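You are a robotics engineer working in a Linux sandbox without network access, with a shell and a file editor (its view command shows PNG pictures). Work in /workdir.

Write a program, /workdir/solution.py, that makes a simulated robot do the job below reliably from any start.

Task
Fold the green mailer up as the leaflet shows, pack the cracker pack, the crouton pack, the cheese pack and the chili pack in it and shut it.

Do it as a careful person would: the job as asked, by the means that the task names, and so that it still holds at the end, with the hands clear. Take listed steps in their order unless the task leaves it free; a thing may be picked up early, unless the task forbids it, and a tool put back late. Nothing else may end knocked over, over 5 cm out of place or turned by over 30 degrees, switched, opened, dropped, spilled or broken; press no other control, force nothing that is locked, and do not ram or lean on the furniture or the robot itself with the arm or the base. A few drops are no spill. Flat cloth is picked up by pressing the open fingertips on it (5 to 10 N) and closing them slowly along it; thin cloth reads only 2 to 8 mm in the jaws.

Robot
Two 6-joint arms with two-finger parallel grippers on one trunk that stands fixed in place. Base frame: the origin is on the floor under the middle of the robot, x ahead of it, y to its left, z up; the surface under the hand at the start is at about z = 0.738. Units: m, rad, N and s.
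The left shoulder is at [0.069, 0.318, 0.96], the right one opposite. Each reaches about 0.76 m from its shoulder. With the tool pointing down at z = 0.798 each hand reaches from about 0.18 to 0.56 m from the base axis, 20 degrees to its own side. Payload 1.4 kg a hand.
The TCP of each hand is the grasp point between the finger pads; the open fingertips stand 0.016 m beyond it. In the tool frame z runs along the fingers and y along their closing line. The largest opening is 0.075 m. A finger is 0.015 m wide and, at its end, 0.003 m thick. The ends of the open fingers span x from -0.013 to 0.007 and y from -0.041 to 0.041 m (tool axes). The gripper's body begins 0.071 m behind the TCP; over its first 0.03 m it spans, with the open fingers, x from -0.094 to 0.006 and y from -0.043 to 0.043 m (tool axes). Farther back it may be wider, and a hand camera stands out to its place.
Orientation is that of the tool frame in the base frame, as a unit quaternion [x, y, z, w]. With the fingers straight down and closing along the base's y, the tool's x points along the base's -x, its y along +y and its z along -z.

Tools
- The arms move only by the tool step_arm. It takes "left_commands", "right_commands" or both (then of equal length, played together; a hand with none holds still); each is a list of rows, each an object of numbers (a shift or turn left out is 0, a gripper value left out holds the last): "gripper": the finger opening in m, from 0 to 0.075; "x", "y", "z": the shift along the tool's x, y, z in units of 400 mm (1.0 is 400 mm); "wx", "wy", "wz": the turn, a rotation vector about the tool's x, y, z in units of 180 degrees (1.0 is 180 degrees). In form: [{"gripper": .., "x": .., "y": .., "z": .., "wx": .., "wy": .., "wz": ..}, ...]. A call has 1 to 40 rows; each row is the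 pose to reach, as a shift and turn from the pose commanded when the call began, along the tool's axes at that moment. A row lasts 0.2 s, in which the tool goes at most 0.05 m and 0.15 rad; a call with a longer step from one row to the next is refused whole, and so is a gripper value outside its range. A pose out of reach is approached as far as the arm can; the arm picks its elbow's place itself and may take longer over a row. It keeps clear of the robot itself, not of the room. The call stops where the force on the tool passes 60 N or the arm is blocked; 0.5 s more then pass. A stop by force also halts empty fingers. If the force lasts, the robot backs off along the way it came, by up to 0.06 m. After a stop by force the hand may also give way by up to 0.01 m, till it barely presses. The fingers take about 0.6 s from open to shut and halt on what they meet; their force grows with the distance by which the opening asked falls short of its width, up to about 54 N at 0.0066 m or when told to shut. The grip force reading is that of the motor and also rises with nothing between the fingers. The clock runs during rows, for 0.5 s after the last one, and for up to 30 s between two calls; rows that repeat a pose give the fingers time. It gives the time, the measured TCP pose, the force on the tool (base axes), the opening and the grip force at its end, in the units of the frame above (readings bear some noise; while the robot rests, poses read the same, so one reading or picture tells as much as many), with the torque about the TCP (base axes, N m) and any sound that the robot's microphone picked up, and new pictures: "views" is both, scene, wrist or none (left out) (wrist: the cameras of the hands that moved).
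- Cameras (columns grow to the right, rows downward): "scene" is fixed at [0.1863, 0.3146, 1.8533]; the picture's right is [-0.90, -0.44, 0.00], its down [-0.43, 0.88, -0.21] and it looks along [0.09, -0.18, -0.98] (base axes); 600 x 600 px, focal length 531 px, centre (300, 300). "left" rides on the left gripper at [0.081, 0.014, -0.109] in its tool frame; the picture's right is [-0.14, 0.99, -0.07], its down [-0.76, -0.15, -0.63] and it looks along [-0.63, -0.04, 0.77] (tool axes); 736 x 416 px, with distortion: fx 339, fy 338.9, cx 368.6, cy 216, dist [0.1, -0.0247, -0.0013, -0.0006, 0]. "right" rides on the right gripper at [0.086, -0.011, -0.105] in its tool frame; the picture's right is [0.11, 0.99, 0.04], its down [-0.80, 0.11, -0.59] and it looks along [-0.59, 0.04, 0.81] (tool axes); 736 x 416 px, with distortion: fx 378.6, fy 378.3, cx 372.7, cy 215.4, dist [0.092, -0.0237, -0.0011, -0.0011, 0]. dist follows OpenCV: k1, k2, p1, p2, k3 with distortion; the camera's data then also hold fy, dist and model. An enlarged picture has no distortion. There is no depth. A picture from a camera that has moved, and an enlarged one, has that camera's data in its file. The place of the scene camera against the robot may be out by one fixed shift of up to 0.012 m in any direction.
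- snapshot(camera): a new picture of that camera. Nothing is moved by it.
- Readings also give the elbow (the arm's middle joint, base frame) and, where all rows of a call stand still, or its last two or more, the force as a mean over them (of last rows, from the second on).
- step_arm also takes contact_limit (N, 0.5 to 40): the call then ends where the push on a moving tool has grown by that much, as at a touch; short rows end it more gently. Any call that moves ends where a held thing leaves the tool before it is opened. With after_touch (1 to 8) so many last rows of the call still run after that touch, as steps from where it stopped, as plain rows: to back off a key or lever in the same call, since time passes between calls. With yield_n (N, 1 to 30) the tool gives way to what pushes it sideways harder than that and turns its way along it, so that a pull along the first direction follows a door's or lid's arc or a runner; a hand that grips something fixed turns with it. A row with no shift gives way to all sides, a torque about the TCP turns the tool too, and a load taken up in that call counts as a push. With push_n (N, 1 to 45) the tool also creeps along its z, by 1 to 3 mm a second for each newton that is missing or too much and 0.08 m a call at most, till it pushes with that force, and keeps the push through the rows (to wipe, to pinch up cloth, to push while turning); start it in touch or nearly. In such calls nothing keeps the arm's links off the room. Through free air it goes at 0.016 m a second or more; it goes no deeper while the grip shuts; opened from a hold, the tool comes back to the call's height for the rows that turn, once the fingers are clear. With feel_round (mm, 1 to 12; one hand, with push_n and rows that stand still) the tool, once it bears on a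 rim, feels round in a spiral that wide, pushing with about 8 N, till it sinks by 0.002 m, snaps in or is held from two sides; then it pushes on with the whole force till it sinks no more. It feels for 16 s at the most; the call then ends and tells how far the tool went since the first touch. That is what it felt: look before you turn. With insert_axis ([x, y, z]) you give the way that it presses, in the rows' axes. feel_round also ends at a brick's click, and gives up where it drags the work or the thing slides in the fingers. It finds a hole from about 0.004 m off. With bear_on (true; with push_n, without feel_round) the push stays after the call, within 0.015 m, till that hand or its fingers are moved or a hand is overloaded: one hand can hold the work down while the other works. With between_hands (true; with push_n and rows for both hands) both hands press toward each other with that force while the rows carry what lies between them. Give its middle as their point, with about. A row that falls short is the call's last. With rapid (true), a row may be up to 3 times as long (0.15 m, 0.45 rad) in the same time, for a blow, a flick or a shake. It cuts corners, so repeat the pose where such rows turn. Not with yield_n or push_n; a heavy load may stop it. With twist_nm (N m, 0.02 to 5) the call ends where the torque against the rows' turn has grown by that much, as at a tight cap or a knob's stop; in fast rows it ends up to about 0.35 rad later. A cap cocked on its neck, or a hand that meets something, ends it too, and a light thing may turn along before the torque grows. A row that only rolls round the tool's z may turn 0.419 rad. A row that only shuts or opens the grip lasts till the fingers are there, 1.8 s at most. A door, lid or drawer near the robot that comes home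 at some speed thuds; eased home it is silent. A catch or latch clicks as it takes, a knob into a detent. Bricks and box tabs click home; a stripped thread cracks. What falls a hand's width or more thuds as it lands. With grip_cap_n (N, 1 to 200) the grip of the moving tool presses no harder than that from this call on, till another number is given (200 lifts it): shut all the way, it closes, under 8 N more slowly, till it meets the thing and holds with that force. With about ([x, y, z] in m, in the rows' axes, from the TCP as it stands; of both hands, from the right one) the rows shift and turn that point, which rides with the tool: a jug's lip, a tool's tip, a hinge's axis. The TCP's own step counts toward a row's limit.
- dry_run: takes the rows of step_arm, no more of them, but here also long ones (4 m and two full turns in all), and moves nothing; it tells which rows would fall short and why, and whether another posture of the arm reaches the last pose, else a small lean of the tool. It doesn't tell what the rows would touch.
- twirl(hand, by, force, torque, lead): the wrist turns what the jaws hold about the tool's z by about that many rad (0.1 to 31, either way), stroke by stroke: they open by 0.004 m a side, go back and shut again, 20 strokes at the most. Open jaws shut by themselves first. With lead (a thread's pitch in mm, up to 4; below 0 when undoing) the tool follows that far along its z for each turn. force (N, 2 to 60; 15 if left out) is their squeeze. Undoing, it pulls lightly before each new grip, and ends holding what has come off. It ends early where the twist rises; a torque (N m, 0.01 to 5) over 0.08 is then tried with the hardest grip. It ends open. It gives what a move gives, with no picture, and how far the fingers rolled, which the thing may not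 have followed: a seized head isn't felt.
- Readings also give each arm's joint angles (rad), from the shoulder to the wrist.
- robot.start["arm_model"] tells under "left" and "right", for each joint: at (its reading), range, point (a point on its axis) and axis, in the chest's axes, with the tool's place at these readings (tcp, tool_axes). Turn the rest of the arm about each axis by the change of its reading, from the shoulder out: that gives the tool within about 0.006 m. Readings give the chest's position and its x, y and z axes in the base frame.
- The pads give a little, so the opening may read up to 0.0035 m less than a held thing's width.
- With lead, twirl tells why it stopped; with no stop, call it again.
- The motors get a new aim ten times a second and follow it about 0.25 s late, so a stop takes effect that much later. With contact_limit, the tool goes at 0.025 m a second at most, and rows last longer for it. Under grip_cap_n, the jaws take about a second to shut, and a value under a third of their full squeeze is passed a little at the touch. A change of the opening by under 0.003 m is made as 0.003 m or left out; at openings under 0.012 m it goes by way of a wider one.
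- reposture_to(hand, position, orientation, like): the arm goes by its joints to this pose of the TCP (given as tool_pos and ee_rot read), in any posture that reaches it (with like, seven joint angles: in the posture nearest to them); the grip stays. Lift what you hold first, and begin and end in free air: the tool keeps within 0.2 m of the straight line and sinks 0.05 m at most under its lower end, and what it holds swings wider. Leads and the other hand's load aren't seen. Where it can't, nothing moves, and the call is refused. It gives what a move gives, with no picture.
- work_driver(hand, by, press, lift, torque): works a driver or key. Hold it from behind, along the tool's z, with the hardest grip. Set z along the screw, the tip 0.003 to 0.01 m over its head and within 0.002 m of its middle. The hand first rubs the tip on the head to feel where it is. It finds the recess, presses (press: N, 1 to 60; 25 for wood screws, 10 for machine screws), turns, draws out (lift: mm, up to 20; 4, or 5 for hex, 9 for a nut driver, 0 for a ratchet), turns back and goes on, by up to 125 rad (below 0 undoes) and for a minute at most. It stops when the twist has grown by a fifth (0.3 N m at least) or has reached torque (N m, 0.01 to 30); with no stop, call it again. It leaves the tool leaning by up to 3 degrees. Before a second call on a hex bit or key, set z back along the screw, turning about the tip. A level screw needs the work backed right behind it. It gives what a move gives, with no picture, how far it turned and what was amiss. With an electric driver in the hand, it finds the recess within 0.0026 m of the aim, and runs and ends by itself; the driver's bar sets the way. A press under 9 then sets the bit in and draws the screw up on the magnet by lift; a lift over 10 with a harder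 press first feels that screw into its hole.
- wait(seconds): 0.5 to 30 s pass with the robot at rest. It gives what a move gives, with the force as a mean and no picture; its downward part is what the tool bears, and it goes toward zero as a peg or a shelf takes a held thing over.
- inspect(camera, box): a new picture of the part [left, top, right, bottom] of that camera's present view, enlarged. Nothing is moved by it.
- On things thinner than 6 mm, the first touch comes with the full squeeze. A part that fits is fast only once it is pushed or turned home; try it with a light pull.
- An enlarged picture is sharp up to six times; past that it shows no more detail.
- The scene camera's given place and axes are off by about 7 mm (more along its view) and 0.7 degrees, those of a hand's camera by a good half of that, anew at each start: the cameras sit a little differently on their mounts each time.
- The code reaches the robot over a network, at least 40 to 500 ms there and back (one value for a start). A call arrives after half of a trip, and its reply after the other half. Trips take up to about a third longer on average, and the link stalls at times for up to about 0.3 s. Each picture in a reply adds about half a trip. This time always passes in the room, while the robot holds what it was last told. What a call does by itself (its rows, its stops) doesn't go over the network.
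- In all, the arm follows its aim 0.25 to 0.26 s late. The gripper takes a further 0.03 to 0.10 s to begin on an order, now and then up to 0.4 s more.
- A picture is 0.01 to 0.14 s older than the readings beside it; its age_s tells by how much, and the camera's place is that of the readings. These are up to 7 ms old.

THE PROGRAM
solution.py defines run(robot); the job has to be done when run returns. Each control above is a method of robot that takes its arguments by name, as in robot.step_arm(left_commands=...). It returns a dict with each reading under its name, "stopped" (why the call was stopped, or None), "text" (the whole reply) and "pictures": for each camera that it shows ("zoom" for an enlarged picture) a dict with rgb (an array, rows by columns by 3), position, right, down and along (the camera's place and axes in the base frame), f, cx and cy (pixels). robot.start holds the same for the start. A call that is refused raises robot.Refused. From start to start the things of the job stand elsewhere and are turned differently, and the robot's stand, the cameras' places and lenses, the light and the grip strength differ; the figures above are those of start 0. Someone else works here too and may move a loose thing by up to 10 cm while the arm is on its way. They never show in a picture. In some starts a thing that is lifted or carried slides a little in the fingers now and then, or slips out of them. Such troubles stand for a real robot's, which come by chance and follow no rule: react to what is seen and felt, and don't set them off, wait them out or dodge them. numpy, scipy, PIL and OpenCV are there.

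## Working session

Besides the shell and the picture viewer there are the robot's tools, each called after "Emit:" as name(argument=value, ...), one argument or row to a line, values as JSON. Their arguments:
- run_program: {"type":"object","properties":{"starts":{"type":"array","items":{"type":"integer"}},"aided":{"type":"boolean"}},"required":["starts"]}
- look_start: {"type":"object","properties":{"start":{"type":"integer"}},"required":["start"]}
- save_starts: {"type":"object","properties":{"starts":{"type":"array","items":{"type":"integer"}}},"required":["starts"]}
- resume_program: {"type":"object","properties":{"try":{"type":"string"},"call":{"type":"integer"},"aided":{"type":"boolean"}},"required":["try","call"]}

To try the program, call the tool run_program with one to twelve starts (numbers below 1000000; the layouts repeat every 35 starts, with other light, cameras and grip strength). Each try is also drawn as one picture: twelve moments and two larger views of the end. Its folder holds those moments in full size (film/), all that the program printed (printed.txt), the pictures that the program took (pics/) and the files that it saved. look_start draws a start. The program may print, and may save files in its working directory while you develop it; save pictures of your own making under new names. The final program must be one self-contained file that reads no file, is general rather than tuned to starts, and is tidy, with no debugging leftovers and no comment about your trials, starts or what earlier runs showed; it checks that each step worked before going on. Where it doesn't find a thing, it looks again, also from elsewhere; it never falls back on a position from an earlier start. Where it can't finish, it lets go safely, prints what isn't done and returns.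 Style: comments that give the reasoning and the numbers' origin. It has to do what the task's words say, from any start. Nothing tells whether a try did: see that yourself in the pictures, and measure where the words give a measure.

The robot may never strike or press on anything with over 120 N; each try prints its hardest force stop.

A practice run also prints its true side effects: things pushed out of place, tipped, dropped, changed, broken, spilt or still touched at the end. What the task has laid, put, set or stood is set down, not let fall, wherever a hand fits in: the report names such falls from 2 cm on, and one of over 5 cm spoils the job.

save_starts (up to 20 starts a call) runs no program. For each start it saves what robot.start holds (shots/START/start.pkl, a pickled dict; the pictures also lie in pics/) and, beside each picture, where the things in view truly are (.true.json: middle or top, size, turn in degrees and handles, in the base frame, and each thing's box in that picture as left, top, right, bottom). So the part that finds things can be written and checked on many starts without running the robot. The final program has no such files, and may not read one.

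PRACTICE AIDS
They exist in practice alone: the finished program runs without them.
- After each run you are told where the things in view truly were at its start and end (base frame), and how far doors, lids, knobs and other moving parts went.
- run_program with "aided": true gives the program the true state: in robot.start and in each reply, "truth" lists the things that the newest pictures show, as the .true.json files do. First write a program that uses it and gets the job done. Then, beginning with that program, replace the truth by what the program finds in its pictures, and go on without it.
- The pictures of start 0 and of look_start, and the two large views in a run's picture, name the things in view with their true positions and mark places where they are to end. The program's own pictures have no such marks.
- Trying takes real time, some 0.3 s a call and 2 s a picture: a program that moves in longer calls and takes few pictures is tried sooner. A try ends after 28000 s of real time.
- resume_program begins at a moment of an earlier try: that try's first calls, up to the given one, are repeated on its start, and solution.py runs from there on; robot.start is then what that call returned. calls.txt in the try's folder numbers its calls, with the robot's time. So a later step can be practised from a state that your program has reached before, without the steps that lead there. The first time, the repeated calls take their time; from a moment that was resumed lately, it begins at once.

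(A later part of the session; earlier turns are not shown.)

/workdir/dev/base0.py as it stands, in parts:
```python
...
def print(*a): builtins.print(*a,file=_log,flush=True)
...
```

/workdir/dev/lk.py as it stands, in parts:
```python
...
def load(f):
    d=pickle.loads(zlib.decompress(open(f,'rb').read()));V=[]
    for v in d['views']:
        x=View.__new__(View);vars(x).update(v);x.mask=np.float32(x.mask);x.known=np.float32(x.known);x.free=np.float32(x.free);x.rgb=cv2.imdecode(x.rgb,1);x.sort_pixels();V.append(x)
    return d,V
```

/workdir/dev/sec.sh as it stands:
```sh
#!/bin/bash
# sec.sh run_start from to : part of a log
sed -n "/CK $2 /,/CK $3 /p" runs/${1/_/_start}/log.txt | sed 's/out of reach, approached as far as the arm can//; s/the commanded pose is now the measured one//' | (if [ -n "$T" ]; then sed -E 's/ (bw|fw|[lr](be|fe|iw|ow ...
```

View /workdir/tmp/z.png

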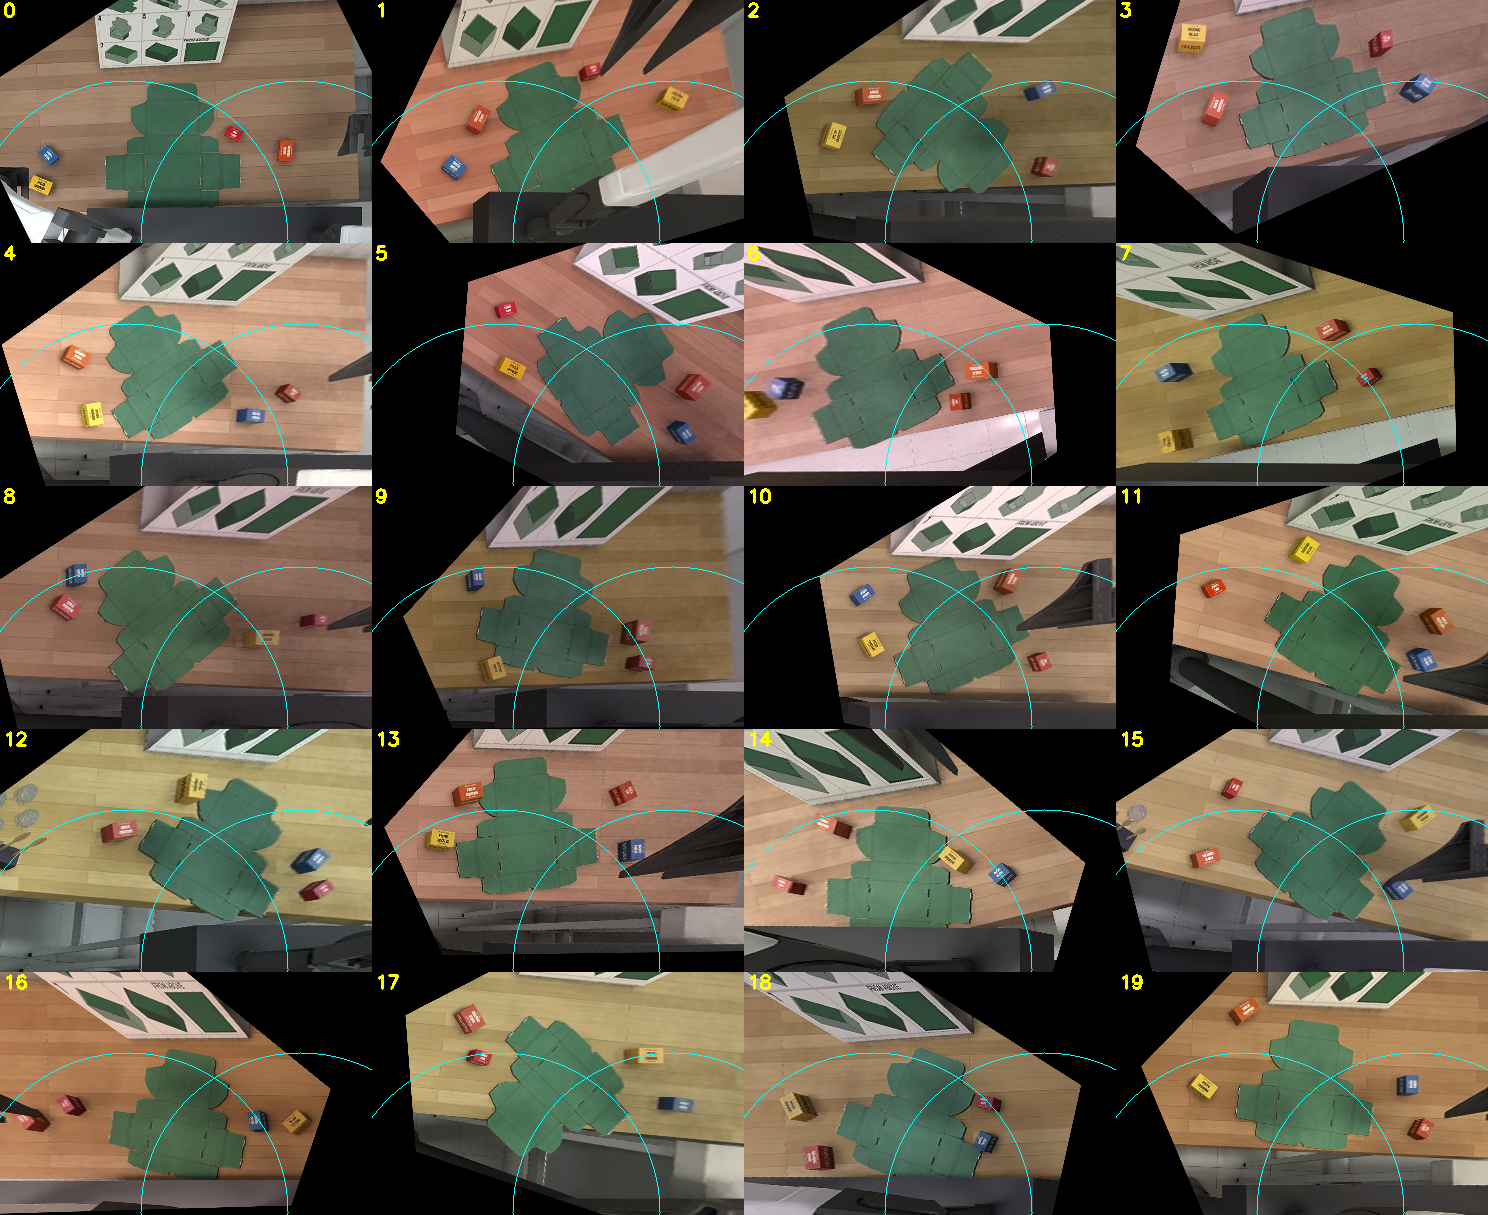

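```bash
cd /workdir && python3 - <<'E'
import json,glob,pickle,numpy as np
for s in range(20):
    T={}
    for f in glob.glob('shots/%d/pics/*.true.json'%s):
        t=json.load(open(f));t=t.get('things',t) if isinstance(t,dict) else t
        for x in t: T[x['name']]=x
    if s==3: print(T['cracker pack'],[n for n in T if 'mailer' not in n])
    d=pickle.load(open('shots/%d/start.pkl'%s,'rb'))
    print(s,np.round(d['pictures']['scene']['position'],2),*['%s(%d,%d r%d h%d)'%(n[:3],t['centre'][0]*1000,t['centre'][1]*1000,np.hypot(t['centre'][0]-.06,abs(t['centre'][1])-.3)*1000,1000*(t['foot_top_z'][1]-t['foot_top_z'][0])) for n,t in sorted(T.items()) if n.endswith('pack')],[n for n in T if 'mailer' not in n and 'pack' not in n])
E
```

```text
0 [0.19 0.31 1.85] che(346,575 r396 h17) chi(416,-67 r425 h17) cra(243,603 r353 h17) cro(355,-247 r299 h17) ['dome lid', 'wooden taster spoon', 'spoon holder']
1 [-0.1   0.77  1.3 ] che(299,473 r295 h17) chi(622,21 r627 h16) cra(536,-257 r477 h17) cro(457,395 r408 h17) []
2 [0.23 0.97 1.19] che(576,-235 r520 h17) chi(322,-256 r265 h15) cra(418,458 r391 h19) cro(552,336 r493 h19) []
{'name': 'cracker pack', 'centre': [0.674, 0.51, 0.749], 'size': [0.075, 0.048, 0.019], 'yaw': 86.0, 'tilt': 0, 'foot_top_z': [0.739, 0.758]} ['cracker pack', 'crouton pack', 'cheese pack', 'chili pack']
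3 [-0.07  0.78  1.1 ] che(515,-216 r462 h18) chi(656,-97 r629 h16) cra(674,510 r648 h19) cro(458,436 r420 h19) []
4 [0.08 1.24 1.36] che(313,-141 r298 h18) chi(396,-280 r336 h15) cra(313,424 r281 h18) cro(514,482 r489 h18) []
5 [0.53 0.8  1.24] che(233,-315 r173 h17) chi(659,294 r599 h15) cra(459,279 r399 h18) cro(389,-349 r332 h18) []
6 [ 0.41 -0.62  1.05] che(394,522 r401 h17) chi(350,-47 r384 h17) cra(341,625 r429 h18) cro(450,-117 r430 h18) []
7 [ 0.43 -1.01  1.15] che(442,560 r462 h18) chi(425,-139 r398 h15) cra(202,550 r287 h18) cro(590,-14 r602 h18) ['wooden taster spoon', 'dome lid']
8 [0.13 1.33 1.26] che(566,522 r552 h18) chi(421,-282 r361 h17) cra(361,-101 r360 h17) cro(461,555 r475 h17) []
9 [0.09 0.92 1.07] che(579,403 r529 h16) chi(298,-190 r262 h16) cra(268,344 r212 h18) cro(406,-169 r369 h18) []
10 [0.26 0.84 1.24] che(519,344 r461 h18) chi(295,-275 r236 h16) cra(349,312 r289 h19) cro(571,-160 r529 h19) []
11 [0.5  0.91 1.24] che(315,-267 r257 h17) chi(549,426 r504 h17) cra(679,123 r643 h17) cro(444,-319 r384 h17) []
12 [-0.03  1.62  1.3 ] che(423,-224 r370 h18) chi(326,-251 r270 h16) cra(663,166 r617 h19) cro(521,398 r471 h19) []
13 [0.18 0.95 1.17] che(466,-106 r449 h18) chi(653,-73 r634 h16) cra(492,532 r490 h19) cro(641,445 r598 h19) []
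14 [ 0.09 -0.79  1.11] che(371,-203 r325 h16) chi(329,488 r328 h15) cra(416,-54 r432 h17) cro(522,341 r463 h17) []
15 [0.2  1.28 1.37] che(337,-187 r299 h17) chi(673,383 r618 h16) cra(573,-245 r515 h18) cro(438,470 r414 h18) []
16 [ 0.15 -0.75  1.13] che(371,-161 r340 h17) chi(429,488 r414 h16) cra(366,-297 r306 h19) cro(381,626 r457 h19) []
17 [0.48 1.06 1.13] che(433,-239 r377 h16) chi(591,412 r542 h16) cra(594,-132 r559 h16) cro(719,445 r674 h16) ['wooden taster spoon']
18 [ 0.1  -0.96  1.24] che(297,-129 r292 h16) chi(425,-137 r399 h17) cra(409,478 r391 h18) cro(243,411 r214 h18) []
19 [0.16 0.91 1.27] che(506,-262 r447 h16) chi(355,-306 r295 h16) cra(495,449 r459 h17) cro(757,303 r697 h17) []
```

```bash
cd /workdir && T=1 bash dev/sec.sh 061_0 tray packed | grep -v "set_down:6" | cut -c1-125 | head -80; cat runs/061_start0/printed.txt | tail; sed -n 1,3p runs/061_start0/calls.txt
```

```text
CK tray #611 t=1362 est(433.3 5.2 -87.7) d(-9.3 -0.2 -0.6 -0.3) tilt0 l=?/-3 rlw=-1/0 
 #612 approach:7 l tip[-564 -179 80] off[0 0 2] w75 F[-0.7 0.3 -2.2] d(-0 -9 -0) rlw=-1
 #615 approach:7 l tip[-543 -96 77] off[0 -1 -1] w75 F[0. 0. 0.4] d(-0 -9 -0) rlw=-1
 #618 approach:7 r tip[332 -70 79] off[-1 2 1] w75 F[0.3 0.4 -1.5] d(-0 -9 -0) rlw=-1
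 #621 approach:7 r tip[387 -149 78] off[-1 2 1] w75 F[0.1 -0.1 -0.3] d(-0 -9 -0)
 #624 approach:7 l tip[-560 -180 78] off[2 0 1] w75 F[-0.1 -0. -0.1] d(-0 -9 -0) rlw=-1
 #626 pick:21 l tip[-605 -160 31] off[2 1 1] w75 F[-0.5 0.2 -1.4] d(-0 -9 -0) rlw=-1
 #628 pick:23 l tip[-609 -160 6] off[-3 1 0] w75 F[0.1 -0. -0.3] d(-0 -9 -0) rlw=-1
 #629 pick:27 l tip[-609 -161 4] off[-2 0 -1] w46 F[0.6 -0.3 1.8] d(-0 -9 -0) rlw=-1
 #630 pick:29 l tip[-607 -162 17] off[0 -1 -4] w46 F[0.7 -0.4 2.9] d(-0 -9 -0) rlw=-1
 #631 carry:3 l tip[-212 0 89] off[-2 0 1] w46 F[0.4 0.2 -1.6] d(-0 -9 -0)
 #633 carry:3 l tip[-42 -1 88] off[-2 -1 0] w46 F[0. 0. 0.6] d(-0 -9 -0)
LOOK 0.2s #635 t=1418 est(430.0 4.4 -87.0) d(-6.0 0.6 -0.6 -1.0) tilt0 l=-1/-3 
 #636 carry:3 l tip[-38 24 43] off[-1 0 -1] w46 F[0.4 0.5 -0.6] d(-1 -6 -1)
 #642 set_down:9 l tip[-35 33 18] off[3 3 6] w58 F[0.5 1.1 -2.8] d(-1 -5 -1)
 #643 set_down:11 l tip[-38 29 41] off[-1 -1 -3] w58 F[0. -0.1 0.5] d(-1 -6 -1)
 #644 stow:23 l tip[-189 1 88] off[1 1 0] w58 F[0.1 -0. -0.3] d(-1 -6 -1)
LOOK 0.4s #647 t=1437 est(432.8 7.1 -88.3) d(-8.8 -2.1 -0.6 0.3) tilt0 l=?/-3 rlw=-1/0 
 #648 approach:7 r tip[394 -136 79] off[0 2 2] w75 F[0.2 0.3 -1.7] d(2 -9 0)
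 #650 pick:21 r tip[411 -91 30] off[-1 0 0] w75 F[0.1 -0.1 0.3] d(2 -9 0)
 #651 pick:23 r tip[411 -90 6] off[-1 1 1] w75 F[0.1 -0.2 0. ] d(2 -9 0)
 #652 pick:27 r tip[411 -91 5] off[-1 0 0] w46 F[0.2 0.1 -0.4] d(2 -9 0)
 #653 pick:29 r tip[411 -93 18] off[-1 -2 -2] w46 F[-0.2 -0.3 1.9] d(2 -9 0)
 #654 carry:3 r tip[211 -1 88] off[1 -1 0] w46 F[-0.2 0. 0.1] d(2 -9 0) rlw=-1
   > 656 stopped in row 8 (right hand): the held thing left the tool; 
 #658 move:46 r tip[41 0 88] off[1 0 0] w0 F[-0.3 0.4 -0.5] d(2 -9 0) rlw=-1
 #658 carry:3 r tip[41 0 88] off[1 0 0] w0 F[-0.3 0.4 -0.5] d(2 -9 0) rlw=-1
LOOK 0.3s #664 t=1469 est(433.3 5.5 -87.9) d(-9.3 -0.5 -0.6 -0.1) tilt0 l=?/-4 rlw=-1/0 
 #665 approach:7 r tip[69 -7 101] off[1 -2 0] w75 F[-0. 0.2 0.6] d(0 -9 -0) rlw=-1
 #669 approach:7 r tip[178 17 100] off[-1 -2 0] w75 F[0.2 -0.2 0.7] d(0 -9 -0) rlw=-1
   > 671 the right forearm leant on something, up to 9 N
 #671 draw_near:7 r tip[193 27 18] off[3 6 5] w0 F[0.5 -0.1 -3.9] d(-39 -3 14)
 #673 approach:7 r tip[183 18 96] off[3 0 -4] w75 F[-0.6 -1.2 2.9] d(-39 -3 14)
 #675 approach:7 r tip[276 8 79] off[1 1 2] w75 F[-0.2 -0.2 -0.2] d(-39 -3 14)
 #677 pick:21 r tip[230 19 31] off[0 1 2] w75 F[0. 0. -0.5] d(-39 -3 14)
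 #679 pick:23 r tip[230 19 6] off[0 1 1] w75 F[0. -0.2 0.1] d(-39 -3 14)
 #680 pick:27 r tip[231 18 4] off[1 0 -2] w45 F[-0. -0.2 0.6] d(-39 -3 14)
 #681 pick:29 r tip[231 14 14] off[2 -4 -6] w45 F[0.1 -0.3 2.6] d(-39 -3 14)
 #682 carry:3 r tip[212 -2 84] off[2 -2 -4] w45 F[-0.1 -0.3 2.3] d(-39 -3 14)
 #684 carry:3 r tip[42 -2 87] off[2 -2 -1] w45 F[0.3 -0.5 1.6] d(-39 -3 14)
LOOK 0.3s #686 t=1511 est(436.0 44.2 -74.7) d(-7.0 -0.2 -0.6 0.7) tilt0 l=-1/-4 
 #687 carry:3 r tip[43 22 44] off[0 -2 0] w45 F[0.1 -0. 0.2] d(-2 -7 1)
 #695 set_down:9 r tip[40 36 16] off[-3 6 8] w54 F[-0.5 1.6 -3.5] d(-2 -6 1) TILT1
 #696 set_down:11 r tip[43 29 37] off[0 0 -3] w57 F[0. -0. 0.2] d(-1 -5 1)
 #697 stow:23 r tip[190 1 84] off[0 1 -4] w57 F[0.1 -0.6 1. ] d(-1 -5 1)
LOOK 0.3s #700 t=1533 est(440.8 44.8 -73.6) d(-9.8 -0.8 -0.6 -0.4) tilt0 l=-0/-2 
 #701 approach:7 l tip[-580 45 76] off[1 1 -1] w75 F[-0.1 -0.1 0.7] d(-2 -10 -0)
 #703 pick:21 l tip[-536 67 29] off[0 1 0] w75 F[0. 0.1 -0.8] d(-2 -10 -0)
 #704 pick:23 l tip[-536 67 6] off[0 1 1] w75 F[-0.1 0.3 -1.4] d(-2 -10 -0)
 #705 pick:27 l tip[-535 67 4] off[1 1 -1] w0 F[-0.2 0. 0. ] d(-2 -10 -0)
 #713 set_down:9 l tip[-522 42 6] off[14 -24 12] w74 F[-1.5 3.9 -9.6] d(-2 -10 -0)
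 #714 set_down:11 l tip[-534 64 21] off[2 -2 -5] w75 F[-0.1 0. 1.2] d(-2 -10 -0)
 #715 pick:34 l tip[-535 65 46] off[1 -1 -4] w75 F[-0.1 -0.1 1.4] d(-2 -10 -0)
 #716 approach:7 l tip[-577 45 71] off[3 2 -7] w75 F[-0.4 -0.5 2.2] d(-2 -10 -0)
 #718 approach:7 l tip[-509 -19 75] off[0 1 -3] w75 F[-0.1 -0. -0.7] d(-2 -10 -0)
 #720 pick:21 l tip[-462 1 29] off[-1 2 -1] w75 F[0.1 0.2 -1.7] d(-2 -10 -0)
 #723 pick:23 l tip[-461 0 8] off[0 2 2] w75 F[0. -0.3 0.5] d(-2 -10 -0)
 #724 pick:27 l tip[-461 -1 6] off[0 1 1] w58 F[0. -0.3 1.2] d(-2 -10 -0)
 #725 pick:29 l tip[-460 -3 18] off[2 -2 -2] w58 F[-0.2 -0.5 3.5] d(-2 -10 -0)
 #726 carry:3 l tip[-208 -27 86] off[2 -2 -2] w58 F[-0.5 0.1 0.8] d(-2 -10 -0)
 #728 carry:3 l tip[-40 -28 87] off[0 -3 -1] w58 F[-0.6 -0. 1.9] d(-2 -10 -0)
LOOK 0.3s #730 t=1585 est(437.7 44.5 -73.8) d(-6.7 -0.5 -0.6 -0.2) tilt0 l=-0/-2 
 #731 carry:3 l tip[-35 -25 37] off[2 -2 1] w58 F[-0.3 0.5 -0.2] d(-1 -7 -0)
 #738 set_down:9 l tip[-37 -18 12] off[0 -1 8] w70 F[1.1 1.4 -5.4] d(-1 -7 -0)
 #739 set_down:11 l tip[-39 -17 31] off[-2 0 -5] w70 F[-0.2 -0.7 2.3] d(-1 -7 -0)
 #740 stow:23 l tip[-191 -24 85] off[-1 1 -3] w70 F[0.3 -0.4 0.5] d(-1 -7 -0)
LOOK 0.3s #743 t=1605 est(439.3 43.7 -73.7) d(-8.3 0.3 -0.6 -0.3) tilt0 l=-0/-2 
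 #744 approach:7 r tip[398 -130 79] off[-1 -1 2] w75 F[0.1 0. 0.4] d(-3 -8 -0)
 #746 pick:21 r tip[352 -111 31] off[2 1 2] w75 F[-0.2 0.2 -1.2] d(-3 -8 -0)
 #748 pick:23 r tip[349 -112 6] off[-1 0 1] w75 F[0.1 -0.2 0.6] d(-3 -8 -0)
 #749 pick:27 r tip[348 -113 4] off[-2 -1 -1] w49 F[0.2 -0.2 1.5] d(-3 -8 -0)
 #750 pick:29 r tip[348 -115 16] off[-2 -3 -4] w49 F[0.3 -0.2 2.4] d(-3 -8 -0)
 #751 carry:3 r tip[211 -27 86] off[1 -2 -2] w49 F[-0.1 0.2 0.4] d(-3 -8 -0)
 #753 carry:3 r tip[41 -24 89] off[1 1 1] w49 F[-0.3 0.6 -1.5] d(-3 -8 -0)
LOOK 0.2s #755 t=1626 est(437.0 43.4 -74.4) d(-6.0 0.6 -0.6 0.4) tilt0 l=-0/-2 
 #756 carry:3 r tip[38 -28 38] off[1 1 2] w49 F[-0.1 0.4 -0.8] d(-2 -6 0)
 #764 set_down:9 r tip[34 -18 6] off[-3 4 6] w61 F[-0. 0.4 -2.3] d(-1 -5 0)
 #765 set_down:11 r tip[38 -23 26] off[1 -1 -6] w61 F[0.1 -0.9 2.1] d(-1 -6 0)
 #766 stow:23 r tip[190 -25 85] off[0 0 -3] w61 F[-0.2 -0.4 0.8] d(-1 -6 0)
LOOK 0.4s #769 t=1647 est(440.0 42.1 -73.6) d(-9.0 0.9 -0.6 -0.4) tilt0 l=-0/-2 
1 2.5 s step_arm
2 3.7 s reposture_to
3 4.9 s reposture_to
```

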